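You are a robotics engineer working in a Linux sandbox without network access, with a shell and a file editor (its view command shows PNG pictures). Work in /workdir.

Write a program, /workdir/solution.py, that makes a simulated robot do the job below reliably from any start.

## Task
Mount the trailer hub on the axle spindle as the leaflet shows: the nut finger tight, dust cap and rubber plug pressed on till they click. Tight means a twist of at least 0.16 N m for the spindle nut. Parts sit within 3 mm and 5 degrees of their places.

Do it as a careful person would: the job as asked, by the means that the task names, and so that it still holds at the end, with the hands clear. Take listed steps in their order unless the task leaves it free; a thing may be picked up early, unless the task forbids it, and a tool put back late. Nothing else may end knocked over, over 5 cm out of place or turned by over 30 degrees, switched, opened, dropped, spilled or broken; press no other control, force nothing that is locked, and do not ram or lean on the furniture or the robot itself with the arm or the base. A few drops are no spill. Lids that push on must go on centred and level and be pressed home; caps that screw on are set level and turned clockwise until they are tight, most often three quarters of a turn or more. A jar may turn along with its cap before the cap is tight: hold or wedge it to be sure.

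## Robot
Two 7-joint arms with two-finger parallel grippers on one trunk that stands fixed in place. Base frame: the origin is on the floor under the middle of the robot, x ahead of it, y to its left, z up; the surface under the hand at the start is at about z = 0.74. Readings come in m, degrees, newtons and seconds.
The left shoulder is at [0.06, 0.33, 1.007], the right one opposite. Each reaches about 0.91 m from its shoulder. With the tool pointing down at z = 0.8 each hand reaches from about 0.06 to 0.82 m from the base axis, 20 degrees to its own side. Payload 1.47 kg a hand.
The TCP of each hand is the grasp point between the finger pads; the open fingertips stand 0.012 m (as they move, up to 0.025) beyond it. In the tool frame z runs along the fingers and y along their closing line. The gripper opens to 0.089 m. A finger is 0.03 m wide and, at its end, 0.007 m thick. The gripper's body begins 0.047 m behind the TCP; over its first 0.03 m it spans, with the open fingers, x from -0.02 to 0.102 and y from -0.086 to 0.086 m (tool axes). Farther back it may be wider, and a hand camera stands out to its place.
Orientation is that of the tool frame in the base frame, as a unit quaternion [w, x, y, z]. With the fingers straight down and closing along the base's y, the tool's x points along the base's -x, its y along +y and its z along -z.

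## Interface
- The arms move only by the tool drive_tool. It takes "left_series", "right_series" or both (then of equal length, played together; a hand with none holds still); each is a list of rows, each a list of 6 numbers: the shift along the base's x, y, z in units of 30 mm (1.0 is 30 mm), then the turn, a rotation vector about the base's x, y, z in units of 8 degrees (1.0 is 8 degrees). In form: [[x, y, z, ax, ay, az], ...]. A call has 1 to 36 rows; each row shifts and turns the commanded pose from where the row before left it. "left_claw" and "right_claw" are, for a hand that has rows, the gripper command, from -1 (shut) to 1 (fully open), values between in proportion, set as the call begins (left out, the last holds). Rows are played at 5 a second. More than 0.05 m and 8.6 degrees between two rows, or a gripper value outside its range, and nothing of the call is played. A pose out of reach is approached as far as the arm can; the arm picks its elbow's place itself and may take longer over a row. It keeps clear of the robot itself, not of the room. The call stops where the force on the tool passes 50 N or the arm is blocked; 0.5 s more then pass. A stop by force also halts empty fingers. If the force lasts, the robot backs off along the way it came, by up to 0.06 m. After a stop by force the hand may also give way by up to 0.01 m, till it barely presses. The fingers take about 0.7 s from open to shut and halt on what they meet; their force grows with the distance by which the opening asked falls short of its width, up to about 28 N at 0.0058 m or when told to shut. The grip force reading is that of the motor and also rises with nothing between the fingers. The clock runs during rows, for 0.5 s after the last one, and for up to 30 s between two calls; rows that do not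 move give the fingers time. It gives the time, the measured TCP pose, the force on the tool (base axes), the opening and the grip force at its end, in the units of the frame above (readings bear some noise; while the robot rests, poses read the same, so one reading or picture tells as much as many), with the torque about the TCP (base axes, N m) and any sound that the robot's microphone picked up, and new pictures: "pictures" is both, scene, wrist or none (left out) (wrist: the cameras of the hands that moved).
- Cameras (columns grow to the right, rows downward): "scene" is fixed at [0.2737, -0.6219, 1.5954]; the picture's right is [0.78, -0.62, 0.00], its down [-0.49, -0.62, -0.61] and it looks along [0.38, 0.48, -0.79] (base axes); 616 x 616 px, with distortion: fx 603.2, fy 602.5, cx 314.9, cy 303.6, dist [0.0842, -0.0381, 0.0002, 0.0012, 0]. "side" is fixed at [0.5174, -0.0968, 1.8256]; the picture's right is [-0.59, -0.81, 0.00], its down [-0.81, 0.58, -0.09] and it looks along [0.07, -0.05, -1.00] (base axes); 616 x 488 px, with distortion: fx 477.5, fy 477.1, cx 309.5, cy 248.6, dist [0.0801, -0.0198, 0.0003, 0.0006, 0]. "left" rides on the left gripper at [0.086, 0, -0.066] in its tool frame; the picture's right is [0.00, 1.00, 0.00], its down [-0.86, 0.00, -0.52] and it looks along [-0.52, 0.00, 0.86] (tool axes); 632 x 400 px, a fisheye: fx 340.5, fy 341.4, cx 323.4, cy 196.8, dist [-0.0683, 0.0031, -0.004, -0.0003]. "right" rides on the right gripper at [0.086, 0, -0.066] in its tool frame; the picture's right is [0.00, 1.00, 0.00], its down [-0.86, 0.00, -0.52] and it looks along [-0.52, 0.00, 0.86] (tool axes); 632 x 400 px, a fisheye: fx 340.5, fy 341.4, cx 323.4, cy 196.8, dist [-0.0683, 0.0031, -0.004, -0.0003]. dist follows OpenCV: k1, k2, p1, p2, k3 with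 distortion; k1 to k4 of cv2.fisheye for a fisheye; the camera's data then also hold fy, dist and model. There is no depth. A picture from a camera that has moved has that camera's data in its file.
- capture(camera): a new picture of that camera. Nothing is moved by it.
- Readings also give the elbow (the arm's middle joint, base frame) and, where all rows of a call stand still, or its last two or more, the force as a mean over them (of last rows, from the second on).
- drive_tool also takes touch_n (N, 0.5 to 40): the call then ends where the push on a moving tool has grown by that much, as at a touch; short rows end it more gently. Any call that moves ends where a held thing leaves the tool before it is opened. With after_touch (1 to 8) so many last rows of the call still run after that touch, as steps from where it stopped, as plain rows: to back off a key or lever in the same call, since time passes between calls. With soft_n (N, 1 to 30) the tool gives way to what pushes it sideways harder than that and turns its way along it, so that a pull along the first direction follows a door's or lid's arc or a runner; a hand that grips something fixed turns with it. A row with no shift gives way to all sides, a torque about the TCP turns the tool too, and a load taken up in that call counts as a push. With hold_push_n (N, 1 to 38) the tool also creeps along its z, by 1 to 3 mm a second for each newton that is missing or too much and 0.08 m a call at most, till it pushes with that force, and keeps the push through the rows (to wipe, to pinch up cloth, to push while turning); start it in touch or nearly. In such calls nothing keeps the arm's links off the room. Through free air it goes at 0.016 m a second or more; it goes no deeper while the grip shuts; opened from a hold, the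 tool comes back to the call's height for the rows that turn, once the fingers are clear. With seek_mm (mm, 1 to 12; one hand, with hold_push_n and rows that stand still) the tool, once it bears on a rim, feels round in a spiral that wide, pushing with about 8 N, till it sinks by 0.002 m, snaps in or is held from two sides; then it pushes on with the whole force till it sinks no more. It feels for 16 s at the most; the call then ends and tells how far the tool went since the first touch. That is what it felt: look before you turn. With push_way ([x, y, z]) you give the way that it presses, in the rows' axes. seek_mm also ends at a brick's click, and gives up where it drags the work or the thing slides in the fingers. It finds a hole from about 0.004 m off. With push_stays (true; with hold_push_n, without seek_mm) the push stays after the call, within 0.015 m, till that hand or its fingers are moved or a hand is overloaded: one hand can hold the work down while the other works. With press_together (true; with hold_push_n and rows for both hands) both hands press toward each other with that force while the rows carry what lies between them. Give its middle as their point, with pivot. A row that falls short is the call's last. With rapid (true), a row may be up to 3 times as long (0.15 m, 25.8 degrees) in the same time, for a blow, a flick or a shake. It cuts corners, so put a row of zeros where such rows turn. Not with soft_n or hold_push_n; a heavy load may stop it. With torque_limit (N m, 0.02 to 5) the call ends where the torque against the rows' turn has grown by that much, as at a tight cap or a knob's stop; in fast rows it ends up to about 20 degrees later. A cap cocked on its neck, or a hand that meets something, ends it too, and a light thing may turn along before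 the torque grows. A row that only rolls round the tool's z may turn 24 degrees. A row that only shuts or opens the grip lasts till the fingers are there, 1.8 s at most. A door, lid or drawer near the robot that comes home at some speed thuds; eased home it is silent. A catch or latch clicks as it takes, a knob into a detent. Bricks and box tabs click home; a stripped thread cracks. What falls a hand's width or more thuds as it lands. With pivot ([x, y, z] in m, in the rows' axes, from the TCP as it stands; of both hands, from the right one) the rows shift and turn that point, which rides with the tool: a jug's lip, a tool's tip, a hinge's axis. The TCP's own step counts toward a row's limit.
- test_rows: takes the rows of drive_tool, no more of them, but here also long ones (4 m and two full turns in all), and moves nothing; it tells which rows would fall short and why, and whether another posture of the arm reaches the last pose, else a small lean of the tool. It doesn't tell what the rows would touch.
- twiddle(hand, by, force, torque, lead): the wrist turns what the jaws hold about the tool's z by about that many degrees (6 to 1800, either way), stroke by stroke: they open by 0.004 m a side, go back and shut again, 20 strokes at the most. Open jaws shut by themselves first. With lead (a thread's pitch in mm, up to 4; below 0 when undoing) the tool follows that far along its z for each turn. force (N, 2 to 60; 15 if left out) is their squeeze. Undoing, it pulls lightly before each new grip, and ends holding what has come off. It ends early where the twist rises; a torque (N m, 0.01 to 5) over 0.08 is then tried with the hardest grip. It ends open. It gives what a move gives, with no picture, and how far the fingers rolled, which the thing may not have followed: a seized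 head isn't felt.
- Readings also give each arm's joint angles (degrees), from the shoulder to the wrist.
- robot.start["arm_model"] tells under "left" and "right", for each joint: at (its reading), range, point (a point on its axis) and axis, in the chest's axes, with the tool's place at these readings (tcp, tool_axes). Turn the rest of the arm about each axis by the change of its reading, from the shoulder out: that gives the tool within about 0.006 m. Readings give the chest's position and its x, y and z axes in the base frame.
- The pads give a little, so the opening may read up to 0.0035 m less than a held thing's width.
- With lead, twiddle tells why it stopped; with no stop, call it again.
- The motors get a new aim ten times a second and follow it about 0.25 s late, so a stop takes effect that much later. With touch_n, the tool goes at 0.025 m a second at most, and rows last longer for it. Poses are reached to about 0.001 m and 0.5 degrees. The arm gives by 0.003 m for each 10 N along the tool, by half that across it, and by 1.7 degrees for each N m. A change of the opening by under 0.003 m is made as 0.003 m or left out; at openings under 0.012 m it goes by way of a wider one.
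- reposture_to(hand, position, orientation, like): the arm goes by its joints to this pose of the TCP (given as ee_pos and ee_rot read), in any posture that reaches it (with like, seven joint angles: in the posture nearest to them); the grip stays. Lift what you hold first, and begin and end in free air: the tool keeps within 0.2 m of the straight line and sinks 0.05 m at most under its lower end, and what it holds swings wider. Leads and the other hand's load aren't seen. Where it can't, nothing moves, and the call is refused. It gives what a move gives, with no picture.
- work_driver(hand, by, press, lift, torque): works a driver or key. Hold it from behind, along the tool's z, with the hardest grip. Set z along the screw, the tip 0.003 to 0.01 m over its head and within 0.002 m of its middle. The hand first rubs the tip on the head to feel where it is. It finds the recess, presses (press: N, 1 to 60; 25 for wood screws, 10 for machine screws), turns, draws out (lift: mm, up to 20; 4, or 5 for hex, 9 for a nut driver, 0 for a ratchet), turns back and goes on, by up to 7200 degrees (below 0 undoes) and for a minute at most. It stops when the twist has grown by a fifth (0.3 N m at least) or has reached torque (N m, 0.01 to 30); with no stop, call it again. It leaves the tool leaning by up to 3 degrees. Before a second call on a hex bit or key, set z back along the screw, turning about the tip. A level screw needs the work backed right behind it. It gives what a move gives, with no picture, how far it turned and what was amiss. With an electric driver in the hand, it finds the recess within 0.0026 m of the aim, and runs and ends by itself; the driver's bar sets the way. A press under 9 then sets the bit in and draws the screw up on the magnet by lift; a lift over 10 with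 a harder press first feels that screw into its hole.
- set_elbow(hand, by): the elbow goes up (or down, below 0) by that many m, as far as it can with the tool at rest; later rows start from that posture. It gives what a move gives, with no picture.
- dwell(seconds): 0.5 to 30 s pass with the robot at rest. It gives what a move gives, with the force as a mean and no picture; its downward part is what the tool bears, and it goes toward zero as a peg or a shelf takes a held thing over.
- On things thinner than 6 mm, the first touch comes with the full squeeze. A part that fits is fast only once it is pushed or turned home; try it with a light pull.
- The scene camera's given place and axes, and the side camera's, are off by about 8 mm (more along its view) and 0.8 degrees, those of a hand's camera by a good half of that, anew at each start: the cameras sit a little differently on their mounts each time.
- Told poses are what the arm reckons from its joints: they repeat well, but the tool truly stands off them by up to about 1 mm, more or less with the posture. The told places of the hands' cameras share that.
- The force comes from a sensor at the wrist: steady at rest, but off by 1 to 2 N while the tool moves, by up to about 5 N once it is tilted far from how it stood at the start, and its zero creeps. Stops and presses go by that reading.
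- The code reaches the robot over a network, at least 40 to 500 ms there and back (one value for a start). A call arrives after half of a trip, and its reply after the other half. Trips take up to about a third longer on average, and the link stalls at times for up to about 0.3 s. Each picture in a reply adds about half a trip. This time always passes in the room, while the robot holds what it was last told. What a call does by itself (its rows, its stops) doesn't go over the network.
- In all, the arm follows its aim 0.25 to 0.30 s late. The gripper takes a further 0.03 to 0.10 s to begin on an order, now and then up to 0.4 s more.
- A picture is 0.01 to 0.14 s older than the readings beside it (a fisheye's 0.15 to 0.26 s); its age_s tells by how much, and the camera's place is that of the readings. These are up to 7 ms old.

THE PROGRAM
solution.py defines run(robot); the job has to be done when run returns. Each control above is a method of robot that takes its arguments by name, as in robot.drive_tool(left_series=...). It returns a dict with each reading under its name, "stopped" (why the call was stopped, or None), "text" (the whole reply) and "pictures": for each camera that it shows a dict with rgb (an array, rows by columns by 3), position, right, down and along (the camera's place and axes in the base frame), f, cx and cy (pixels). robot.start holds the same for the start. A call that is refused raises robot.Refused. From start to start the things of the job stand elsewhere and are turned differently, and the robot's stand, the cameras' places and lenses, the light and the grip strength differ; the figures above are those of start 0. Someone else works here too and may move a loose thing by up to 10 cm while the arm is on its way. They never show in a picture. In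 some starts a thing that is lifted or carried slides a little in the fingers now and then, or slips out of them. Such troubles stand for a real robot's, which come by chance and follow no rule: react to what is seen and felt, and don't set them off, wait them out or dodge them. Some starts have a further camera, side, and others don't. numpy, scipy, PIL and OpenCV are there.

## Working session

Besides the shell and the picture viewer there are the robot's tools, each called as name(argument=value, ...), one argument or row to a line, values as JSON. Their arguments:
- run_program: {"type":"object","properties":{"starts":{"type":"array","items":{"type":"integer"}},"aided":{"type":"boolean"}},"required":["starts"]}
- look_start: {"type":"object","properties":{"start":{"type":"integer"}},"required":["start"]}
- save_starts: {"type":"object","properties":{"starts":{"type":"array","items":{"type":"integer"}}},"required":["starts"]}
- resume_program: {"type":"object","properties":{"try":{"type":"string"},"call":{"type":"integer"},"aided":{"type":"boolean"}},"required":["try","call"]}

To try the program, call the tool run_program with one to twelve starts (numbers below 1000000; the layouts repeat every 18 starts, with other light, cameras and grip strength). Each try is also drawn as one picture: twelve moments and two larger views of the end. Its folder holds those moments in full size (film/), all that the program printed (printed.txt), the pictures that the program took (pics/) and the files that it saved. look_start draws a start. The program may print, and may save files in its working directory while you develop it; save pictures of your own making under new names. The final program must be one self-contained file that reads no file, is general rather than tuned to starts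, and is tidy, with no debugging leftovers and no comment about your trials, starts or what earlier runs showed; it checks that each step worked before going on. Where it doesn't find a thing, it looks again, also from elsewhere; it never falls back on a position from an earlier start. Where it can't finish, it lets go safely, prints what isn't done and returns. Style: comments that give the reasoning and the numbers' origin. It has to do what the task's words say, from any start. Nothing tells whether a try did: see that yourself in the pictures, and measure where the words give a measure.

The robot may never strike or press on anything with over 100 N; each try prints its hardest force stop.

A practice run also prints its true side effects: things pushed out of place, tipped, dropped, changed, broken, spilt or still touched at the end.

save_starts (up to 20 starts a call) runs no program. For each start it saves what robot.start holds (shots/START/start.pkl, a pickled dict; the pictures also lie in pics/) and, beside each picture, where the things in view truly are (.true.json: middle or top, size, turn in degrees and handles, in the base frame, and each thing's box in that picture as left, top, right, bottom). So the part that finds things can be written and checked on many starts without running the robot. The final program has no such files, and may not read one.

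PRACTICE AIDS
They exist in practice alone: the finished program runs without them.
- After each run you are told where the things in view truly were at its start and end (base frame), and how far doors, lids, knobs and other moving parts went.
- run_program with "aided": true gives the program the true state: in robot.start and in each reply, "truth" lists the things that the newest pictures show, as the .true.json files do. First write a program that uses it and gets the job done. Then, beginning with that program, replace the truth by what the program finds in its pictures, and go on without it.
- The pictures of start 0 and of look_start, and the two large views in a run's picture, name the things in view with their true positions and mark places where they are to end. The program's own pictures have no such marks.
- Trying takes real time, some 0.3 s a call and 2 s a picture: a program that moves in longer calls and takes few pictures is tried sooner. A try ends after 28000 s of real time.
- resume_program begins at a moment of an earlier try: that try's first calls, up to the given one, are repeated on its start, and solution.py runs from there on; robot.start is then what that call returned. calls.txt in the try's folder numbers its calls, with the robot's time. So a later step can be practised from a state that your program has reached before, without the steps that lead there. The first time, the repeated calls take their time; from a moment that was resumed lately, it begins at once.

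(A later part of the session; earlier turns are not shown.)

```bash
cd /workdir && cat src/a_head.py src/b_vision.py
```

```text
"""Mounts a trailer hub on its spindle, part by part as the leaflet shows.

Lengths are in mm and angles in degrees, in the base frame unless said otherwise.
A pose of the tool is (x, y, z, yaw, pitch): yaw is the way the hand's camera faces and
pitch leans the fingers that way; at pitch 0 they point straight down.
"""
from copy import copy
from dataclasses import dataclass, replace
from functools import cache, partial
from itertools import chain, product
from typing import NamedTuple

import cv2
import numpy as np
from scipy.optimize import least_squares
from scipy.spatial.transform import Rotation

# Tints are log(red/green) and log(green/blue) less those of the table's wood in the
# same picture, which takes out the light's colour and the camera's cast.
GREY, ORANGE, YELLOW, RED = (-0.16, -0.28), (0.35, 0.0), (0.01, 0.43), (0.44, -0.21)


class Edge(NamedTuple):
    """A round edge of a part. Black rubber shows only its outline: where its wall faces the
    camera, the edge is seen at the wall's foot, `wall` lower (below 0 for the wall of a bore)."""
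    radius: float
    height: float
    wall: float = 0.0


@dataclass(frozen=True)
class Part:
    """A round part. The sizes are measured on the parts; heights count from its underside."""
    name: str
    height: float
    radius: float
    seat: float     # height of its underside above the table once it is mounted
    width: float    # the gripper's reading when it holds the part
    squeeze: float  # the opening asked for: the full force for steel, about 11 N for rubber
    bite: float     # height of the fingertips on the part
    edges: tuple    # by which it is seen from above
    band: float     # radius at which it is plain and has its tint, at the first edge's height
    tint: tuple = GREY

    def bold_edges(self):
        """The edges that are true circles: the nut's outline is a hexagon."""
        return self.edges[:1] if self is NUT else self.edges

    def rim(self):
        """The heights between which it has its full radius."""
        return (34, 42) if self.name == HUB.name else (0, self.height)

    def solid(self):
        """Points 1.5 mm apart that fill it."""
        xy, z = cells((0, 0), int(self.radius / 0.75) + 1, 1.5).reshape(-1, 2), np.arange(0, self.height + 0.1, 1.5)
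        outer = np.where((z >= self.rim()[0]) & (z <= self.rim()[1]), self.radius, BARREL_RADIUS)
        bore = 0 if self.name == PLUG.name else min(self.edges).radius
        spot, layer = np.nonzero((apart(xy, (0, 0))[:, None] < outer) & (apart(xy, (0, 0))[:, None] > bore))
        return at_height(xy[spot], z[layer])


SEAL = Part("grease seal", 8, 28, 45, 56, 28, 0, (Edge(22.0, 7.5), Edge(28.2, 7.5)), 25.3, ORANGE)
LARGE = Part("large bearing", 16, 27, 54, 52.6, 45, 1, (Edge(15.4, 16), Edge(22.6, 16)), 19)
HUB = Part("hub", 77, 64, 46, 54.5, 45, 45, (Edge(64, 40), Edge(22.8, 77)), 57)
SMALL = Part("small bearing", 15, 22.5, 108, 43.2, 36, 4, (Edge(10.5, 15), Edge(21.7, 15)), 16)
WASHER = Part("washer", 3, 19, 123, 38.2, 31, -5, (Edge(9.0, 3), Edge(19.0, 3)), 14)
NUT = Part("nut", 15, 15.6, 126.5, 27, 20, 4, (Edge(8.5, 15), Edge(14.3, 15)), 11.5)
RETAINER = Part("nut retainer", 11, 18.5, 132.5, 36.7, 31, 1, (Edge(9.1, 11), Edge(18.6, 11)), 14, YELLOW)
CAP = Part("dust cap", 41, 28.5, 117, 56.5, 53, 18, (Edge(10.4, 41), Edge(26.7, 41)), 18)
PLUG = Part("rubber plug", 13, 16, 155, 31.3, 28, 2.5, (Edge(16, 11.5, 7.5),), 10)
PARTS = (SEAL, LARGE, HUB, SMALL, WASHER, NUT, RETAINER, CAP, PLUG)  # the leaflet's order

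# A part that falls may land upside down. The seal, the washer and the nut are the same on both sides.
UPSIDE_DOWN = {
    LARGE: replace(LARGE, bite=4, edges=(Edge(15.4, 16), Edge(25, 16)), band=20),
    HUB: replace(HUB, width=67.5, squeeze=57, edges=(Edge(64, 42), Edge(18.5, 54))),
    SMALL: replace(SMALL, bite=1, edges=(Edge(10.5, 15), Edge(17.5, 15)), band=14),
    RETAINER: replace(RETAINER, edges=(Edge(9.3, 1), Edge(16, 11)), band=12.5, tint=(0.05, 0.5)),
    CAP: replace(CAP, edges=(Edge(28.3, 41), Edge(10.4, 1.5))),
    PLUG: replace(PLUG, edges=(Edge(16, 9.5, 7.5),)),
}

PLUG_STEM_RADIUS = 10.2

SPINDLE_TOP, SPINDLE_TIP_RADIUS = 149.3, 8
PLATE_TOP, PLATE_HALF = 8, 70
REST_TOP, RIDGE_HALF = 21, (29, 7.5)  # the washer lies on the ridge of a wooden rest
REST_BASE, REST_HALF = 12, (35, 39.5)
FLANGE_TOP, BARREL_RADIUS = 45, 30
STUD_TOP, STUD_CIRCLE = 65, 49  # the hub's four wheel studs
LEAFLET_HALF, LEAFLET_TOP, LEAFLET_LEAN = 205, 280, np.radians(29)

UP = np.array([0.0, 0.0, 1.0])
STEEP = 40  # a part that leans further is beyond the fingers' pitch, and has to be toppled first

# Where parts are sought: all of the table top that the two hands reach (middle, half sides).
AREA = (np.array([570.0, 0.0]), (380, 780))


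class Trouble(Exception):
    """A step did not work."""


def heading(angle):
    """The unit vectors, in the table's plane, at these angles."""
    return np.stack([np.cos(np.radians(angle)), np.sin(np.radians(angle))], -1)


def at_height(xy, z):
    xy = np.asarray(xy, float)[..., :2]
    return np.concatenate([xy, np.broadcast_to(z, xy.shape[:-1])[..., None]], -1)


def apart(a, b):
    """Distance in the table's plane."""
    return np.linalg.norm(np.asarray(a)[..., :2] - np.asarray(b)[..., :2], axis=-1)


def tilt(axis):
    return np.degrees(np.arccos(min(axis[2], 1)))


def downhill(axis):
    """The heading toward which an axis leans."""
    return np.degrees(np.arctan2(axis[1], axis[0]))


def leaning(angle, toward):
    """The axis that leans by an angle toward a heading."""
    return at_height(np.sin(np.radians(angle)) * heading(toward), np.cos(np.radians(angle)))


def lean_of(axis):
    """The least turn that brings the upright onto an axis."""
    return Rotation.from_quat([*np.cross(UP, axis), 1 + axis[2]])


# ---------------------------------------------------------------- the hand's shape

def tool_axes(yaw, pitch):
    return Rotation.from_euler("ZY", [yaw, 180 - pitch], degrees=True)


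def fingertip(opening):
    """How far the tips stand beyond the TCP: 12 mm when open, more as their 55 mm links swing in."""
    return np.sqrt(55 ** 2 - (opening / 2 - 9) ** 2) - 30


def hand_blocks(opening):
    """Blocks of points (tool frame) that fill the hand; the first four are the fingers."""
    y, z = opening / 2, fingertip(opening)
    boxes = [((-15, 15), (y, y + 7), (z - 11, z)),           # fingertip
             ((-15, 15), (y, y + 14), (z - 50, z - 11)),     # finger
             ((-9, 9), (y, y + 28), (-45, z - 42)),          # link
             ((-9, 9), (20, y + 45), (-70, -42)),            # knuckle
             ((-28, 28), (0, 52), (-77, -47)),               # palm
             ((-38, 38), (0, 52), (-120, -77)),              # body
             ((-60, -38), (0, 18), (-120, -82)),             # box at the back
             ((38, 110), (0, 14), (-100, -63)),              # camera on its bracket
             ((-48, 48), (0, 48), (-170, -120))]             # wrist
    blocks = []
    for box in boxes:
        step = 11 if blocks else 5.5  # the fingertips go closest to things
        sides = [np.linspace(low, high, int((high - low) / step) + 2) for low, high in box]
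        points = np.stack(np.meshgrid(*sides), -1).reshape(-1, 3)
        blocks += [points, points * (1, -1, 1)]
    return blocks


# ---------------------------------------------------------------- seeing

class View:
    """One picture of a hand's fisheye camera."""

    def __init__(self, picture, mount):
        self.rgb = np.ascontiguousarray(picture["rgb"])
        self.focal = np.array([picture["f"], picture["fy"]])
        self.middle = np.array([picture["cx"], picture["cy"]])
        self.dist = np.array(picture["dist"], float)
        self.told_place = 1000 * np.array(picture["position"])
        self.told_axes = Rotation.from_matrix([picture[k] for k in ("right", "down", "along")]).as_matrix()
        self.correct(mount)
        # Wood is the one large warm surface, and the yardstick for all colours.
        tone = np.log(self.rgb.astype(np.float32) + 8)
        warm = tints(tone)
        wood = (abs(warm[..., 0] - 0.2) < 0.18) & (abs(warm[..., 1] - 0.47) < 0.33) & (self.rgb[..., 1] > 50)
        self.tone = tone - np.median(tone[wood if wood.sum() > 2000 else tone[..., 0] > 0], 0)
        rows, columns = np.indices(wood.shape)  # the lens shows a disc of about 1 rad
        self.valid = (np.hypot(columns - self.middle[0], rows - self.middle[1]) < self.focal[0]).astype(np.float32)
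        self.valid[:3] = self.valid[-3:] = self.valid[:, :3] = self.valid[:, -3:] = 0

    def correct(self, mount):
        """Apply how far the camera sits off its told place (shift and turn, in its own axes)."""
        self.place = self.told_place + mount[:3] @ self.told_axes
        self.axes = Rotation.from_rotvec(-mount[3:6], degrees=True).as_matrix() @ self.told_axes

    def squared(self, axis, pivot):
        """The view as it would be if all were turned about a pivot till that axis stood upright."""
        view, turn = copy(self), lean_of(axis).as_matrix()
        view.place, view.axes = pivot + (self.place - pivot) @ turn, self.axes @ turn
        return view

    def hide(self, points):
        """Leave out the part of the picture that a body with these points covers."""
        outline = cv2.convexHull(self.project(points).astype(np.int32))
        cv2.fillPoly(self.valid, [outline], 0)
        cv2.polylines(self.valid, [outline], True, 0, 7)

    def project(self, points):
        q = (points - self.place) @ self.axes.T
        r = np.hypot(q[..., 0], q[..., 1]) + 1e-9
        t = np.minimum(np.arctan2(r, q[..., 2]), 1.4)  # the lens model folds back beyond 80 degrees
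        bent = t * np.polyval(np.r_[self.dist[::-1], 1], t * t)
        return self.middle + self.focal * q[..., :2] * (bent / r)[..., None]

    def bearings(self, pixels):
        flat = ((pixels - self.middle) / self.focal).reshape(-1, 1, 2)
        return at_height(cv2.fisheye.undistortPoints(flat, np.eye(3), self.dist)[:, 0], 1.0)

    def on_plane(self, bearings, z):
        rays = bearings @ self.axes
        return self.place + rays * ((z - self.place[2]) / rays[:, 2:])

    def sample(self, image, points):
        return cv2.remap(image, self.project(points).astype(np.float32), None, cv2.INTER_CUBIC)


def tints(tone):
    return tone[..., :2] - tone[..., 1:]


def is_wood(tone, darkest=-0.7):
    return (np.linalg.norm(tints(tone), axis=-1) < 0.17) & (tone.mean(-1) > darkest)


def cells(centre, counts, size):
    """The x, y of the cells of a map around a centre."""
    sides = [size * (np.arange(n) - (n - 1) / 2) for n in np.broadcast_to(counts, 2)]
    return np.asarray(centre)[:2] + np.stack(np.meshgrid(*sides), -1)


def calibrate(views, table):
    """How the camera truly sits on the hand, and the table's height, from the wood's grain.

    A speck of grain must fall on the same spot of the table in all views. These differ
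    in place, yaw and pitch, which fixes all six figures of the mount.
    """
    sift, specks = cv2.SIFT_create(1500, contrastThreshold=0.008), []
    for view in views:
        xy = cells(view.on_plane(np.array([[0, -0.1, 1]]), table)[0], 750, 0.8)
        plane = at_height(xy, table)
        wood = is_wood(view.sample(view.tone, plane)) & (view.sample(view.valid, plane) > 0.5)
        grey = cv2.cvtColor(view.sample(view.rgb, plane), cv2.COLOR_RGB2GRAY)
        found, looks = sift.detectAndCompute(grey, cv2.erode(wood.astype(np.uint8), np.ones((13, 13))))
        if len(found) > 10:
            specks.append((view, at_height(xy[0, 0] + 0.8 * cv2.KeyPoint_convert(found), table), looks))
    pairs = []
    for i, (one, here, looks) in enumerate(specks):
        for other, there, others in specks[:i]:
            a, b = np.array([(m.queryIdx, m.trainIdx) for m, n in cv2.BFMatcher().knnMatch(looks, others, k=2)
                             if m.distance < 0.75 * n.distance], int).reshape(-1, 2).T
            near = apart(here[a], there[b]) < 40
            if near.sum() > 5:
                pairs.append((one, other, one.bearings(one.project(here[a[near]])), other.project(there[b[near]])))
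    if len(pairs) < 2 * len(views):
        raise Trouble("too little of the table's grain is seen to calibrate a hand's camera")

    def misfit(guess):
        for view in views:
            view.correct(guess)
        return np.concatenate([(other.project(one.on_plane(rays, guess[6])) - pixels).ravel()
                               for one, other, rays, pixels in pairs])

    guess = np.r_[np.zeros(6), table]
    for loss, pixels in (("soft_l1", 2.0), ("cauchy", 0.6)):
        guess = least_squares(misfit, guess, loss=loss, f_scale=pixels, x_scale="jac", max_nfev=40).x
    if np.median(abs(misfit(guess))) > 1.5:
        raise Trouble("the views of a hand's camera do not agree")
    return guess[:6], guess[6]


class Plan:
    """Views blended into a map of one level plane. Only what lies at its height comes out sharp."""

    def __init__(self, views, centre, half, z, size=1.0, even=False):
        counts = np.ceil(np.broadcast_to(half, 2) / size / 4).astype(int)
        self.size, self.xy = size, cells(centre, 8 * counts, size)
        coarse = at_height(cells(centre, counts, 8 * size), z)
        tone, edge, total = 0, 0, 1e-12
        for view in views:
            # Near and steep views count most, unless all are to count evenly.
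            # Projection is smooth: every 8th cell is enough.
            distance = np.linalg.norm(coarse - view.place, axis=-1)
            merit = (max(view.place[2] - z, 0) ** 4 / distance ** 6) ** (0.15 if even else 1)
            pixels, merit = (cv2.resize(a.astype(np.float32), None, fx=8, fy=8) for a in (view.project(coarse), merit))
            weight = merit * cv2.remap(view.valid, pixels, None, cv2.INTER_NEAREST)
            seen = cv2.remap(view.tone, pixels, None, cv2.INTER_LINEAR)
            dx, dy = (cv2.Sobel(seen, -1, *way, scale=0.125 / size) for way in ((1, 0), (0, 1)))
            xx, yy, xy = (cv2.transform(a, np.ones((1, 3))) for a in (dx * dx, dy * dy, dx * dy))
            # Edges as doubled angles, so that dark-on-light equals light-on-dark; their
            # strength levels off at 8 % a mm, about twice that of the wood's grain.
            edge = edge + (xx - yy + 2j * xy) * (weight / (xx + yy + 0.08 ** 2))
            tone, total = tone + seen * weight[..., None], total + weight
        self.tone, self.seen = (tone / total[..., None]).astype(np.float32), total > 1e-9
        self.edge = (edge / total).astype(np.complex64)

    def ring(self, radius):
        offsets = cells((0, 0), 2 * int(radius / self.size) + 7, self.size)
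        weights = np.exp(-0.5 * ((apart(offsets, (0, 0)) - radius) / (0.6 * self.size)) ** 2)
        return weights / weights.sum(), np.arctan2(offsets[..., 1], offsets[..., 0])

    def ring_mean(self, values, radius):
        return cv2.filter2D(values, -1, self.ring(radius)[0])

    def ring_edge(self, radius):
        """For each cell, how much of a circle round it is an edge (0 to 1)."""
        weights, angle = self.ring(radius)
        return (cv2.filter2D(self.edge.real.copy(), -1, weights * np.cos(2 * angle))
                + cv2.filter2D(self.edge.imag.copy(), -1, weights * np.sin(2 * angle)))

    def best(self, score):
        cell = np.unravel_index(np.argmax(score), score.shape)
        return float(score[cell]), self.xy[cell]

    def at(self, values, xy):
        column, row = np.moveaxis(np.rint((xy - self.xy[0, 0]) / self.size).astype(int), -1, 0)
        return values[row.clip(0, len(values) - 1), column.clip(0, values.shape[1] - 1)]

    def near(self, values, xy):
        return values[apart(self.xy, xy) < 1.5].max()

    def sides(self, centre, yaws, distance, along):
        """For each yaw, how much of a straight side is an edge; it faces that way, so far from the centre."""
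        xy = centre[:2] + distance * heading(yaws)[..., None, :] + along[:, None] * heading(yaws + 90)[..., None, :]
        return (self.at(self.edge, xy).mean(-1) * np.exp(-2j * np.radians(yaws))).real


def likeness(part, plan_at):
    """For each cell, how well the part fits there: about 0.7 for the part itself.

    plan_at(height) gives the plan at that height on the part.
    """
    edges = [plan_at(edge.height).ring_edge(edge.radius) for edge in part.edges]
    plan, outermost = plan_at(part.edges[0].height), max(part.edges).radius
    tone = plan.ring_mean(plan.tone, part.band)
    mottle = np.sqrt(np.maximum(plan.ring_mean(plan.tone ** 2, part.band) - tone ** 2, 0).mean(-1))
    score = (np.min(edges, 0) + np.mean(edges, 0)) / 2 - 0.4 * mottle
    score -= 2 * np.maximum(np.linalg.norm(tints(tone) - part.tint, axis=-1) - 0.06, 0)
    if outermost - part.band > 4:  # a narrower ring is all edge in a blurred picture
        score -= np.maximum(plan.ring_edge(part.band), 0)
    if part.name == PLUG.name:  # it has few edges to tell it by, but it is black
        score -= np.maximum(tone.mean(-1) + 0.55, 0)
    return np.where(plan.ring_mean(plan.seen.astype(np.float32), outermost) > 0.7, score, -1)


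def polygon_yaw(views, centre, z, corners, across):
    """The way one side of a regular polygon faces."""
    yaws = np.arange(0, 360 / corners)
    half_side = across / 2 * np.tan(np.pi / corners)
    fit = Plan(views, centre, across, z, across / 80).sides(
        centre, yaws[:, None] + np.arange(0, 360, 360 / corners), across / 2, np.linspace(-0.9, 0.9, 25) * half_side)
    return np.degrees(np.angle(np.sum(fit.mean(1) * np.exp(1j * np.radians(yaws * corners))))) / corners


def yaw_of(part, views, place):
    """The way a flat of the nut faces, a stud of the hub stands, or the rest's ridge runs."""
    if part is NUT:
        return polygon_yaw(views, place, place[2] + part.height, 6, part.width)
    if part is HUB:  # bright studs on a dark flange
        plan, yaws = Plan(views, place, 64, place[2] + STUD_TOP - 3), np.arange(0, 360, 2)
        bright = plan.at(plan.tone.mean(-1), place[:2] + STUD_CIRCLE * heading(yaws))
        return np.degrees(np.angle(np.sum(bright * np.exp(4j * np.radians(yaws))))) / 4
    if part is WASHER:
        plan, yaws = Plan(views, place, 64, place[2] - REST_TOP + REST_BASE), np.arange(0, 180, 2)
        along = np.linspace(-32, 32, 33)
        return float(yaws[np.argmax(sum(plan.sides(place, yaws + 90 * k, REST_HALF[k % 2], along) for k in range(4)))])
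    return 0.0


@dataclass
class Fit:
    """Where a part's edges were found."""
    place: np.ndarray
    axis: np.ndarray
    share: float  # of the points on the edges, those that were seen where they belong


def trace(views, place, edges, axis=UP, sink=0.05, lean=0.05, blur=1.0, reach=6):
    """Refine a place and axis to a fraction of a pixel from the edges round them.

    They may be off by `reach` sideways, by about `sink` in height and `lean` degrees in
    tilt. Blur shifts an edge evenly all round, so the radii may be off by about `blur`.
    """
    views = [view.squared(axis, place) for view in views]
    plans = [Plan(views, place, max(edges).radius + reach + 3, place[2] + edge.height, 0.5) for edge in edges]
    score = sum(plan.ring_edge(edge.radius) for plan, edge in zip(plans, edges))
    start = plans[0].best(score - 9.0 * (apart(plans[0].xy, place) > reach))[1]
    guess = first = np.r_[start, place[2], 0, 0, [edge.radius for edge in edges]]
    doubt = np.r_[9, 9, sink, lean, lean, [blur] * len(edges)]
    spokes, offsets = heading(np.arange(0, 360, 6)), np.arange(-2.4, 2.5, 0.1)

    def frame(x):
        return Rotation.from_rotvec([x[3], x[4], 0], degrees=True).as_matrix()

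    def misfit(x):
        gaps = []
        for view, rays, heights, k in marks:
            eye, rays = (view.place - x[:3]) @ frame(x), rays @ view.axes @ frame(x)
            gaps.append(apart(eye + rays * ((heights - eye[2]) / rays[:, 2])[:, None], (0, 0)) - x[5 + k])
        return np.concatenate([0.5 * (x - first) / doubt, *gaps])

    for _ in range(3):
        marks = []
        for view in views:
            for k, edge in enumerate(edges):
                facing = edge.wall * (spokes @ (view.place - guess[:3])[:2] - edge.radius) > 0
                heights = edge.height - abs(edge.wall) * facing
                points = guess[:3] + at_height((guess[5 + k] + offsets)[:, None, None] * spokes, heights) @ frame(guess).T
                strip = cv2.GaussianBlur(view.sample(view.rgb.astype(np.float32), points), (1, 0), 0.1, sigmaY=2.5)
                slope = np.linalg.norm(np.gradient(strip, 0.1, axis=0), axis=-1)
                step = np.argmax(slope * np.cos(offsets / 2.2)[:, None], 0), np.arange(len(spokes))
                sure = (slope[step] > 6) & (abs(offsets[step[0]]) < 2) & (view.sample(view.valid, points)[step] > 0.5)
                if sure.any():
                    marks.append((view, view.bearings(view.project(points[step][sure])), heights[sure], k))
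        fit = least_squares(misfit, guess, loss=lambda z: robust(z, len(first)), f_scale=0.25)
        guess = fit.x
    share = np.sum(abs(fit.fun[len(first):]) < 0.5) / (len(views) * len(edges) * len(spokes))
    return Fit(place + lean_of(axis).apply(guess[:3] - place), lean_of(axis).apply(frame(guess)[:, 2]), share)


def robust(squares, plain):
    """Cauchy's loss with its derivatives, but plain squares for the first few residuals."""
    loss = np.array([np.log1p(squares), 1 / (1 + squares), -1 / (1 + squares) ** 2])
    loss[:, :plain] = squares[:plain], np.ones(plain), np.zeros(plain)
    return loss


def pose_of(part, views, spot):
    """How a fallen part lies near a spot on what bears it: its shape that way up and its fit, or None.

    Either side may be up, and it may lean any way; each such pose is tried, 12 degrees and 4 mm apart.
    """
    shapes, found = {part, UPSIDE_DOWN.get(part, part)}, {}
    for angle, count in ((0, 1), (12, 6), (24, 11), (36, 15), (48, 18)):
        for axis in (leaning(angle, toward) for toward in np.arange(count) * 360 / count):
            # Where its underside would be if its middle were over the spot and its lower edge on the ground.
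            base = at_height(spot - part.height / 2 * axis, spot[2] + min(part.radius, BARREL_RADIUS) * np.hypot(*axis[:2]))
            squared = [view.squared(axis, base) for view in views]
            plan_at = cache(lambda height: Plan(squared, base, part.radius + 26, base[2] + height, even=True))
            for shape, z in product(shapes, range(0, 21, 4)):
                score, plan = likeness(shape, lambda height: plan_at(z + height)), plan_at(z + shape.edges[0].height)
                score, xy = plan.best(score - 9.0 * (apart(plan.xy, base) > 22))
                if score > found.get((shape, angle), [0.25])[0]:  # what is not this part scores 0.2 at most
                    found[shape, angle] = score, base + lean_of(axis).apply(at_height(xy, base[2] + z) - base), axis
    fits = [(shape, trace(views, place, shape.bold_edges(), axis, sink=2, lean=6, blur=0.3, reach=2), score)
            for (shape, _), (score, place, axis) in found.items()]
    note("pose", part.name, spot, [(s is part, round(c, 2), f.place, round(tilt(f.axis)), round(float(f.share), 2)) for s, f, c in sorted(fits, key=lambda f: -f[1].share - f[2])[:3]])
    if max([fit.share for _, fit, _ in fits], default=0) < 0.4:
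        return None
    shape, fit, _ = max(fits, key=lambda entry: entry[1].share + entry[2])
    if part is PLUG:  # its outline is the same either way up, but the stem shows
        plan = Plan([view.squared(fit.axis, fit.place) for view in views], fit.place, 16,
                    fit.place[2] + shape.edges[0].height + 3.5, 0.5)
        stem = plan.near(plan.ring_edge(PLUG_STEM_RADIUS), fit.place)
        note("stem", stem)
        true = UPSIDE_DOWN[part] if stem > 0.2 else part  # about 0.4 with the stem up, and under 0.1 without
        fit.place, shape = fit.place + (shape.edges[0].height - true.edges[0].height) * fit.axis, true
    return shape, fit
```

```bash
cd /workdir && cat src/c_arm.py src/d_bench.py
```

```text
# ---------------------------------------------------------------- moving

class Arm:
    """One arm with its gripper and camera. Every move starts from the measured pose."""

    FULL_OPENING = 88.9
    WRIST_REACH = 644  # shoulder to wrist is 649 mm with the elbow straight
    TURNS = (40, 320)  # yaw from the arm's own bearing that the last joint's 175 degrees allow

    def __init__(self, robot, name):
        self.robot, self.name, self.side = robot, name, 1 if name == "left" else -1
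        start = robot.start
        first_joint = start["arm_model"][name]["point"][0] @ np.array(start["chest axes"])
        self.shoulder = 1000 * (start["chest position"] + first_joint)
        self.mount = np.zeros(6)
        self.spindle = None  # the spindle's foot in this arm's own reckoning, if it reaches there
        self.read(start)

    def read(self, reply):
        place = 1000 * np.array(reply[self.name + "_ee_pos"])
        self.axes = Rotation.from_quat(np.roll(reply[self.name + "_ee_rot"], -1))
        _, across, along = self.axes.as_matrix().T
        # Yaws a full turn apart are not the same to the last joint, so its angle picks the one.
        self.joints = reply[self.name + "_joint angles"]
        about = self.yaw_for(place, 180 + self.joints[6])
        yaw = about + (np.degrees(np.arctan2(-across[0], across[1])) - about + 180) % 360 - 180
        self.pose = np.r_[place, yaw, np.degrees(np.arctan2(along[:2] @ heading(yaw), -along[2]))]
        self.opening = 1000 * reply[self.name + "_grip_width"]
        self.grip_force = reply[self.name + "_grasp_force"]
        self.force = np.array(reply[self.name + "_contact_force"])
        self.heard = reply.get("heard") or ""

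    def point(self, offset):
        """Where a point of the tool frame is now."""
        return self.pose[:3] + self.axes.apply(offset)

    def offset_of(self, point):
        return self.axes.inv().apply(point - self.pose[:3])

    def yaw_for(self, place, turn):
        """The yaw that is `turn` from the arm's bearing to a place; at 180 the last joint is centred."""
        x, y = place[:2] - self.shoulder[:2]
        return np.degrees(np.arctan2(y, x)) + self.side * turn

    def turn_for(self, place, yaw):
        return (self.side * (yaw - self.yaw_for(place, 0))) % 360

    def spare_reach(self, pose):
        """The wrist lies 247 mm behind the TCP and 76 mm to the shoulder's side of the tool."""
        along = tool_axes(*pose[3:]).apply((0, 0, 1))
        back = self.shoulder - (pose[:3] - 247 * along)
        sideways = back - (back @ along) * along
        return self.WRIST_REACH - np.linalg.norm(back - 76 * sideways / np.linalg.norm(sideways))

    def within_reach(self, pose):
        """The pose, drawn toward the shoulder as far as need be."""
        pose = np.array(pose, float)
        while self.spare_reach(pose) < 0:
            pose[:2] -= 3 * heading(self.yaw_for(pose, 0))
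        return pose

    def call(self, control, **arguments):
        """Use one of the robot's controls; returns why it was stopped, if it was."""
        try:
            reply = getattr(self.robot, control)(**arguments)
        except self.robot.Refused as refusal:
            raise Trouble(f"the {self.name} arm refuses: {refusal}") from refusal
        self.read(reply)
        if "left the tool" in (reply["stopped"] or ""):
            raise Trouble(f"a part slipped out of the {self.name} hand")
        return reply["stopped"]

    def play(self, rows, opening=None, **options):
        """Play rows of (shift, rotation vector). Only a stop that the options ask for is no trouble."""
        arguments = {self.name + "_series": (np.array(rows, float) / (30, 30, 30, 8, 8, 8)).tolist()}
        if opening is not None:
            arguments[self.name + "_claw"] = 2 * min(opening / self.FULL_OPENING, 1) - 1
        stop = self.call("drive_tool", **arguments, **options)
        if stop and not options:
            raise Trouble(f"the {self.name} arm was {stop}")
        return stop

    def move(self, goal, opening=None, slower=1):
        """Go in a straight line through free air. A slower move also starts and stops softly."""
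        goal = np.array(goal, float)
        for _ in range(6 * slower):
            gap = goal - self.pose
            needed = int(max(slower * np.linalg.norm(gap[:3]) / 40, min(slower, 2) * np.hypot(*gap[3:]) / 7.5)) + slower
            count = min(needed, 34)  # a call has 36 rows at the most
            shares = np.linspace(0, 1, count + 1)
            path = self.pose + np.outer(np.sin(shares * np.pi / 2) ** 2 if slower > 1 else shares, gap * count / needed)
            path[1:-1] = np.reshape([self.within_reach(pose) for pose in path[1:-1]], (-1, 5))  # a turn swings the wrist out
            axes = [self.axes] + [tool_axes(*pose[3:]) for pose in path[1:]]
            turns = [(b * a.inv()).as_rotvec(degrees=True) for a, b in zip(axes, axes[1:])]
            self.play(np.r_[np.c_[np.diff(path[:, :3], axis=0), turns], np.zeros((2, 6))], opening)
            if np.abs(goal - self.pose).max() < 2:
                return
        raise Trouble(f"the {self.name} arm does not get to where it should")

    def twist(self):
        """How far the first joint has drifted from facing the hand."""
        return abs(self.joints[0] + self.side * self.yaw_for(self.pose, 0))

    def untwist(self, joints):
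        """Take the posture nearest to these angles, with the tool where it is."""
        self.call("reposture_to", hand=self.name, position=(self.pose[:3] / 1000).tolist(),
                  orientation=np.roll(self.axes.as_quat(), 1).tolist(), like=list(joints))

    def glide(self, place, axes):
        """Go slowly to any place and axes, by the shortest turn."""
        way = np.r_[place - self.pose[:3], (axes * self.axes.inv()).as_rotvec(degrees=True)]
        self.play([way / 28] * 28 + [np.zeros(6)] * 2)
        if np.linalg.norm(place - self.pose[:3]) > 8:
            raise Trouble(f"the {self.name} arm does not get to where it should")

    def settle(self, goal, offset=(0, 0, 0)):
        """Bring a point of the tool down onto a place, to within some tenths of a mm.

        The joints move in steps, which scatter the tool by about 0.3 mm. So the aim
        is put right by the mean of four readings on the way.
        """
        for k, z in enumerate(np.linspace(self.point(offset)[2], goal[2], 5)[1:], 1):
            shift = (at_height(goal, z) - self.point(offset)) / (k, k, 1)
            count = int(np.linalg.norm(shift) / 15) + 1
            self.play([np.r_[shift / count, 0, 0, 0]] * count)

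    def rise(self, z):
        """Go straight up to at least this height."""
        if self.pose[2] < z - 2:
            self.move(self.within_reach(np.r_[self.pose[:2], z, self.pose[3:]]), slower=2)

    def lower(self, depth, touch=5, stride=3):
        """Go straight down so far, or to a touch; says whether something was touched."""
        count = min(int(max(depth, 0) / stride) + 1, 36)
        return bool(self.play([[0, 0, -max(depth, 0) / count, 0, 0, 0]] * count, touch_n=touch))

    def grip(self, opening):
        self.play(np.zeros((2, 6)), opening)

    def holds(self):
        return self.grip_force > 4

    def look(self):
        view = View(self.robot.capture(camera=self.name)["pictures"][self.name], self.mount)
        for block in hand_blocks(self.opening)[:6]:
            view.hide(self.point(block))
        return view


@dataclass
class Hold:
    """How a part sits in a hand, or is to."""
    arm: Arm
    part: Part
    shape: Part         # the part as it is seen and gripped: itself, or upside down
    offset: np.ndarray  # the middle of its underside, in the tool frame
    pitch: float        # the tool's pitch at which the part is level
    bite: float         # height of the fingertips on the part
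    room: float = 18    # the fingers come down this much wider than the part
    yaw: float = 0.0    # the tool's yaw less the part's
    neat: bool = True   # fit for mounting; any other hold only serves to bring the part into the open

    def place(self):
        return self.arm.point(self.offset)

    def move(self, goal):
        """The hub's 17 N are close to what a weak grip bears, so it must not be jolted at all."""
        self.arm.move(goal, slower=4 if self.part is HUB else 2)

    def gape(self):
        return self.shape.width + self.room

    def pose_for(self, place, yaw, axis=UP):
        """The pose that has the part at a place, as near to that axis as the tool's pitch can bring it."""
        pitch = self.pitch - np.degrees(np.arctan2(axis[:2] @ heading(yaw), axis[2]))
        return np.r_[place - tool_axes(yaw, pitch).apply(self.offset), yaw, pitch]

    def over(self, pose, z):
        """The pose above another at which the part and the fingertips are no lower than z."""
        under = tool_axes(*pose[3:]).apply(self.offset)[2] + min(self.bite, 0)
        return np.r_[pose[:2], z - under + self.shape.radius * abs(np.sin(np.radians(pose[4] - self.pitch))), pose[3:]]

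    def body(self):
        """Points (tool frame) that fill the hand and outline the part."""
        rim = self.shape.radius * heading(np.arange(0, 360, 15))
        return np.concatenate([*hand_blocks(self.shape.width),
                               self.offset + tool_axes(0, self.pitch).inv().apply(at_height(rim, 0))])

    def check(self):
        """Make sure that the part is between the fingers."""
        if not self.arm.holds():
            raise Trouble(f"the {self.part.name} is not in the hand")

    def measure(self):
        """See where the part is in the fingers now."""
        self.check()
        if self.part is SEAL:  # squeezed, it is no longer round; its bore is wide enough to do without
            return
        arm, place, view = self.arm, self.place(), self.arm.look()
        # One view can hardly tell lower from nearer. The grip is good to 2 mm, so more than that is a slide down.
        slides = [0] + [slide for slide in (4, 6, 8, 10, 12) if slide < self.part.height - self.bite]
        fit = max((trace([view], place - slide * UP, self.shape.bold_edges(), blur=0.5, reach=2.5) for slide in slides),
                  key=lambda fit: fit.share - apart(fit.place, place) / 20)
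        note("held", self.part.name, arm.opening, arm.grip_force, arm.offset_of(fit.place) - self.offset, fit.share, "err", _err(self.part, fit.place, arm))
        if fit.share < 0.25:
            raise Trouble(f"the {self.part.name} does not sit well in the hand")
        self.offset = arm.offset_of(fit.place)


# ---------------------------------------------------------------- what stands where

@dataclass
class Lying:
    """How a loose part lies."""
    place: np.ndarray  # the middle of its underside
    yaw: float         # see yaw_of
    shape: Part        # the part itself, or upside down
    axis: np.ndarray   # UP itself if it lies flat

    def point(self, xy, height):
        """Where a point is that would be there, seen from the underside's middle, if the part lay flat."""
        return self.place + lean_of(self.axis).apply(at_height(xy, height))

    def drum(self, xy, height, radius):
        """The block round a disc of the part."""
        middle = self.point(xy, height)
        return block(middle, middle[2] + radius * np.hypot(*self.axis[:2]), radius)

    def outline(self):
        """Blocks round the part; a hub's studs come first."""
        if self.shape.name != HUB.name:
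            return [self.drum((0, 0), height, self.shape.radius) for height in (0, self.shape.height)]
        studs = STUD_CIRCLE * heading(self.yaw + np.arange(0, 360, 90))
        return [*(self.drum(xy, STUD_TOP, 6.5) for xy in studs),
                self.drum((0, 0), FLANGE_TOP, HUB.radius), self.drum((0, 0), HUB.height, BARREL_RADIUS)]

    def top(self):
        return max(top for _, _, top, *_ in self.outline())


def block(xy, top, radius=0, half=(0, 0), yaw=0):
    """Something that stands on the table: a cylinder, or a box with these half sides."""
    return (*xy[:2], top, radius, *half, yaw)


def beside(points, blocks):
    """How far each point lies outside each block, seen from above."""
    to = points[:, None, :2] - blocks[:, :2]
    along, across = (abs((to * heading(blocks[:, 6] + 90 * k)).sum(-1)) - blocks[:, 4 + k] for k in (0, 1))
    return np.hypot(np.maximum(along, 0), np.maximum(across, 0)) - blocks[:, 3]


class Bench:
    """The table, the spindle and the leaflet, and the parts that still lie loose."""

    SURE = 0.42  # a part scores 0.5 to 0.85 as itself; anything else stays under 0.33

    def __init__(self, views, table):
        self.table, self.loose, self.mounted, self.rest = table, {}, [], None
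        self.felt = []  # things that were met but not seen
        self.handled = set()  # once lifted, a part may fall and land any way up
        self.find_spindle(views)
        self.find_leaflet(views)
        plan = Plan(views, *AREA, table, 4.0)
        wood = cv2.erode((is_wood(plan.tone) & plan.seen).astype(np.uint8), np.ones((9, 9)), borderValue=0)
        self.top = cv2.convexHull(plan.xy[wood > 0].astype(np.float32))
        self.update_all(views)

    def find_spindle(self, views):
        plan = Plan(views, *AREA, self.table + PLATE_TOP, 2.0)
        off_red = np.linalg.norm(tints(plan.tone) - RED, axis=-1)
        score, plate = plan.best(-(plan.ring_mean(off_red, 45) + plan.ring_mean(off_red, 62)) / 2)
        if score < -0.25:
            raise Trouble("the spindle's red plate is not to be seen")
        plan = Plan(views, plate, 60, self.table + PLATE_TOP)  # the spindle's foot is the plate's dark middle
        dark = np.linalg.norm(tints(plan.tone) - RED, axis=-1) > 0.25
        plate = plan.best(plan.ring_mean(dark.astype(np.float32), 20) - 1.0 * (apart(plan.xy, plate) > 15))[1]
        plan = Plan(views, plate, 24, self.table + SPINDLE_TOP, 0.5)
        near = apart(plan.xy, plate) < 10
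        self.spindle = at_height(plan.best(plan.ring_edge(SPINDLE_TIP_RADIUS) - 1.0 * ~near)[1], self.table)
        self.plate_yaw = polygon_yaw(views, self.spindle, self.table + PLATE_TOP, 4, 2 * PLATE_HALF)

    def find_leaflet(self, views):
        """The leaflet's lower edge: a line of its width with paper behind, and wood before and beside."""
        plan = Plan(views, *AREA, self.table, 4.0)
        paper = (~is_wood(plan.tone) & plan.seen).astype(np.float32)
        fits = []
        for yaw in range(-45, 46, 2):
            xy = cells((0, 0), 125, 4.0)
            behind, aside = xy @ heading(yaw), abs(xy @ heading(yaw + 90))
            inside = (abs(behind - 12) < 12) & (aside < LEAFLET_HALF)
            around = (abs(behind) < 24) & (aside < LEAFLET_HALF + 40) & ~inside
            score = cv2.filter2D(paper, -1, inside / inside.sum() - around / around.sum(), borderType=cv2.BORDER_CONSTANT)
            fits.append((*plan.best(score - 1.0 * (plan.xy[..., 0] < self.spindle[0])), yaw))
        self.leaflet = max(fits, key=lambda fit: fit[0])[1:]

    def hide_stack(self, views):
        for view, (x, y, top, radius, *_) in product(views, self.stack()):
            rim = np.array([x, y]) + radius * heading(np.arange(0, 360, 20))
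            view.hide(np.r_[at_height(rim, top), at_height(rim, max(top - 60, self.table))])

    def bare(self, view, points, darkest=-0.7):
        """Where a view shows the wood or the plate. Steel mirrors the wood's tint, but darker."""
        tone = view.sample(view.tone, points)
        red = (np.linalg.norm(tints(tone) - RED, axis=-1) < 0.17) & (apart(points, self.spindle) < 1.5 * PLATE_HALF)
        return red | is_wood(tone, darkest)

    def clutter(self, views):
        """A map of where something lies on the table or the plate: 3 views in 4 see neither wood nor red there."""
        self.hide_stack(views)
        xy, odd, seen = cells(*AREA, 2.0), 0, 0
        for view in views:
            plane = at_height(xy, self.table + 6)
            counts = (view.sample(view.valid, plane) > 0.5) & (apart(xy, view.place) < 450)
            for share in (0.15, 0.3, 0.5, 0.7):  # the leaflet may stand in the line of sight
                sight = plane[counts] + share * (view.place - plane[counts])
                counts[counts] = sight[:, 2] > self.leaflet_height(sight[:, :2], margin=10)
            odd, seen = odd + (counts & ~self.bare(view, plane)), seen + counts
        top = cv2.fillPoly(np.zeros(odd.shape), [np.rint((self.top - xy[0, 0]) / 2).astype(np.int32)], 1)
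        return xy, (odd > 0.75 * seen) & (top > 0) & (self.leaflet_height(xy, margin=10) == self.table)

    def unclaimed(self, xy):
        """Which of these spots are clear of all that is known to stand on the table or the plate."""
        return beside(xy, np.array(self.stack()[:1] + self.bolts() + self.outlines())).min(1) > 3

    def strays(self, views, part):
        """Spots where something lies that is not accounted for, with the share of the part's disc that it fills."""
        xy, odd = self.clutter(views)
        odd = cv2.morphologyEx(odd.astype(np.uint8), cv2.MORPH_OPEN, np.ones((2, 2))) > 0  # the plate's outline
        odd[odd] = self.unclaimed(xy[odd])
        disc = apart(cells((0, 0), 2 * int(part.radius / 2) + 3, 2.0), (0, 0)) < part.radius + 2
        filled = cv2.filter2D(odd.astype(np.float32), -1, disc / disc.sum())
        while filled.max() > 0.015:  # half of what a thin ring on its edge fills
            # Of the discs that it fills about as well, the middle one is centred on it.
            peak = xy[np.unravel_index(filled.argmax(), filled.shape)]
            near = apart(xy, peak) < 2 * part.radius
            note("stray", peak, filled.max())
            yield at_height(xy[near & (filled > 0.9 * filled.max())].mean(0), self.table), filled.max()
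            filled[near] = 0

    def silhouette(self, part, views, spot):
        """Roughly how a fallen part lies near a spot, even if it stands on its edge.

        Each pose is tried by the ground that it would cover in each view: there must be no
        wood or red in that, and nothing else round it.
        """
        xy, body, fits = cells(spot, 2 * int(part.radius + 20) + 1, 2.0), part.solid(), []
        plane = at_height(xy, self.table)
        # Its shadow is to count as ground, however dark.
        grounds = [(0.5 - self.bare(view, plane, -np.inf)) * (view.sample(view.valid, plane) > 0.5) for view in views]
        allowed = apart(xy, spot) < part.radius + 20
        allowed[allowed] = self.unclaimed(xy[allowed])
        for angle, toward, floor in product(range(0, 91, 15), range(0, 360, 12), (0, PLATE_TOP)):
            axis, score = leaning(angle, toward), 0
            points = lean_of(axis).apply(body - part.height / 2 * UP)
            middle = at_height(spot, self.table + floor - points[:, 2].min())
            for view, ground in zip(views, grounds):
                rays, cover = middle + points - view.place, np.zeros_like(ground)
                cast = view.place + rays * ((self.table - view.place[2]) / rays[:, 2:])
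                cover[tuple(np.rint((cast[:, 1::-1] - xy[0, 0, ::-1]) / 2).astype(int).clip(0, len(xy) - 1).T)] = 1
                halo = cv2.dilate(cover, np.ones((7, 7))) - cover
                score += cv2.filter2D(ground, -1, cover / cover.sum() - halo / halo.sum(), borderType=cv2.BORDER_CONSTANT)
            cell = np.unravel_index(np.argmax(score * allowed), score.shape)
            # The ground that it covers shifts a little further than the part itself.
            middle[:2] += (xy[cell] - spot[:2]) * (view.place[2] - middle[2]) / (view.place[2] - self.table)
            fits.append(Fit(middle - part.height / 2 * axis, axis, score[cell] / len(views)))
        fit = max(fits, key=lambda fit: fit.share)
        note("silhouette", part.name, fit.place + part.height / 2 * fit.axis, fit.axis, tilt(fit.axis), float(fit.share), "flat", float(max(f.share for f in fits[:180])))
        return fit

    def locate(self, part, views, spot):
        """Find how a fallen part lies on the table or the plate near a spot; says whether it is there."""
        self.hide_stack(views)
        rough = self.silhouette(part, views, spot)
        there = rough.share > 0.42  # a part scores 0.45 to 0.9, stains and shadows under 0.4
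        pose = pose_of(part, views, at_height(rough.place + part.height / 2 * rough.axis, self.table) if there else spot)
        if there and tilt(rough.axis) > STEEP and (pose is None or pose[1].share < 0.6):
            pose = part, rough
        return self.record(part, views, pose)

    def locate_on_hub(self, part, views):
        """The same on the flange of the mounted hub. Its barrel hides each spot from all but the nearest views."""
        spots = at_height(self.spindle[:2] + 52 * heading(np.arange(0, 360, 45)), self.table + HUB.seat + FLANGE_TOP)
        poses = (pose_of(part, sorted(views, key=lambda view: apart(view.place, spot))[:2], spot) for spot in spots)
        best = max(filter(None, poses), key=lambda pose: pose[1].share, default=None)
        return bool(best) and best[1].share > 0.6 and self.record(part, views, best)

    def update_all(self, views):
        xy, odd = self.clutter(views)
        xy = xy[cv2.erode(odd.astype(np.uint8), np.ones((3, 3))) > 0]
        if len(xy):
            self.update(views, (xy.max(0) + xy.min(0)) / 2, np.ptp(xy, axis=0) / 2 + 40)

    def update(self, views, centre, half):
        """Look around a centre for the parts that lie flat; returns those that were seen.

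        A part that has been handled is only sought where it was left.
        """
        self.hide_stack(views)
        plan_at = cache(lambda z: Plan(views, centre, half, z))
        plan, finds = plan_at(self.table + SEAL.edges[0].height), []
        for part in PARTS[len(self.mounted):]:
            known = self.loose.get(part)
            if known and not plan.at(np.pad(plan.seen[25:-25, 25:-25], 25), known.place[:2]):
                continue  # where it lay is not in view, so there is no ground to think it elsewhere
            if part not in self.handled:
                poses = [(part, self.table + z, True) for z in ((0, REST_TOP) if part is WASHER else (0,))]
            else:
                poses = [(known.shape, known.place[2], self.lies_at(part, plan.xy))] if known and known.axis is UP else []
            for shape, z, where in poses:
                score = np.where(where, likeness(shape, lambda height: plan_at(z + height)), -1)
                # One ring can pass for another, so the best fit claims its ground first. The hub, whose bore
                # looks like several parts, comes before all, and then the parts that lie where they lay.
                finds.append((part, shape, z, score + (score > self.SURE) * (2 * (part is HUB) + self.lies_at(part, plan.xy))))
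        seen, taken = [], self.leaflet_height(plan.xy) > self.table
        for part, lying in self.loose.items():
            taken |= (lying.axis is not UP) & (apart(plan.xy, lying.place) < part.radius + 10)
        while finds:
            peaks = [plan.best(np.where(taken, -1, score)) for *_, score in finds]
            (score, xy), (part, shape, z, _) = max(zip(peaks, finds), key=lambda entry: entry[0][0])
            if score < self.SURE:
                break
            place = at_height(xy, z)
            note("seen", part.name, shape is part, place, score) if not self.lies_at(part, xy) else 0
            self.loose[part] = Lying(place, yaw_of(part, views, place), shape, UP)
            if z == self.table + REST_TOP:
                self.rest = self.loose[part]
            seen.append(part)
            taken |= apart(plan.xy, place) < part.radius + 10
            finds = [find for find in finds if find[0] is not part]
        return seen

    def record(self, part, views, pose):
        """Note how a fallen part lies, if it was found. With nothing near to lean on, it does not lean."""
        if pose:
            shape, fit = pose
            gap = beside(fit.place[None], self.obstacles(part)).min() - part.radius
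            flat = tilt(fit.axis) < 6 and fit.place[2] < self.table + 2.5 or gap > 3 and tilt(fit.axis) < 20
            place, axis = (at_height(fit.place, self.table), UP) if flat else (fit.place, fit.axis)
            self.loose[part] = Lying(place, yaw_of(part, [view.squared(axis, place) for view in views], place), shape, axis)
            self.handled.add(part)
        return bool(pose)

    def inside(self, place):
        """How far a place is from the table's edge."""
        return cv2.pointPolygonTest(self.top, tuple(place[:2]), True)

    def lies_at(self, part, xy):
        return part in self.loose and apart(self.loose[part].place, xy) < 8

    def leaflet_height(self, xy, margin=0):
        edge, yaw = self.leaflet
        behind, aside = (xy - edge) @ heading(yaw) + margin, abs((xy - edge) @ heading(yaw + 90))
        return self.table + np.clip(behind / np.tan(LEAFLET_LEAN), 0, LEAFLET_TOP) * (aside < LEAFLET_HALF + 20)

    def stack(self, mounted=None):
        """The spindle with what is on it."""
        sizes = [(45, 23), (95, 16), (SPINDLE_TOP, 11)]
        for part in self.mounted if mounted is None else mounted:
            sizes += [(part.seat + FLANGE_TOP, 64), (part.seat + STUD_TOP, 57), (part.seat + part.height, 29)] \
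                if part is HUB else [(part.seat + part.height, part.radius)]
        return [block(self.spindle, self.table + top, radius) for top, radius in sizes]

    def bolts(self):
        return [block(self.spindle[:2] + 79 * heading(self.plate_yaw + turn), self.table + 14, 8) for turn in range(45, 360, 90)]

    def outlines(self, but=None):
        return [drum for part, lying in self.loose.items() if part is not but for drum in lying.outline()]

    def obstacles(self, but=None, mounted=None):
        """All that stands on the table, except the part that is to be taken."""
        blocks = self.stack(mounted) + self.bolts() + self.felt
        blocks += [block(self.spindle, self.table + PLATE_TOP, 0, (PLATE_HALF, PLATE_HALF), self.plate_yaw)]
        blocks += self.outlines(but) + (self.loose[HUB].outline()[:4] if but is HUB and HUB in self.loose else [])
        if self.rest and self.rest is not self.loose.get(but):
            blocks += [block(self.rest.place, self.table + top, 1, half, self.rest.yaw)
                       for top, half in ((REST_BASE, REST_HALF), (REST_TOP, RIDGE_HALF))]
        return np.array(blocks)

    def clearance(self, points, blocks):
        """The least gap between points and what stands on the table; the way up from them is as free.

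        Heights are better known than outlines, so a gap above a thing counts 2.5 mm more.
        """
        low = points[points[:, 2] < blocks[:, 2].max(initial=0) + 20]
        gaps = np.maximum(beside(low, blocks), low[:, 2:] - blocks[:, 2] + 2.5).min(initial=20)
        over_leaflet = points[:, 2] - self.leaflet_height(points[:, :2], margin=8)
        return min(gaps, np.sin(LEAFLET_LEAN) * np.min(np.where(over_leaflet < points[:, 2] - self.table, over_leaflet, 999)))

    def high(self):
        """The height at which whatever moves over the table clears all on it."""
        return max(top for _, _, top, *_ in self.stack()) + 15

    def low(self):
        """The height that clears the loose things, wherever someone may have pushed them."""
        return max([self.table + REST_TOP] + [lying.top() for lying in self.loose.values()]) + 15
```

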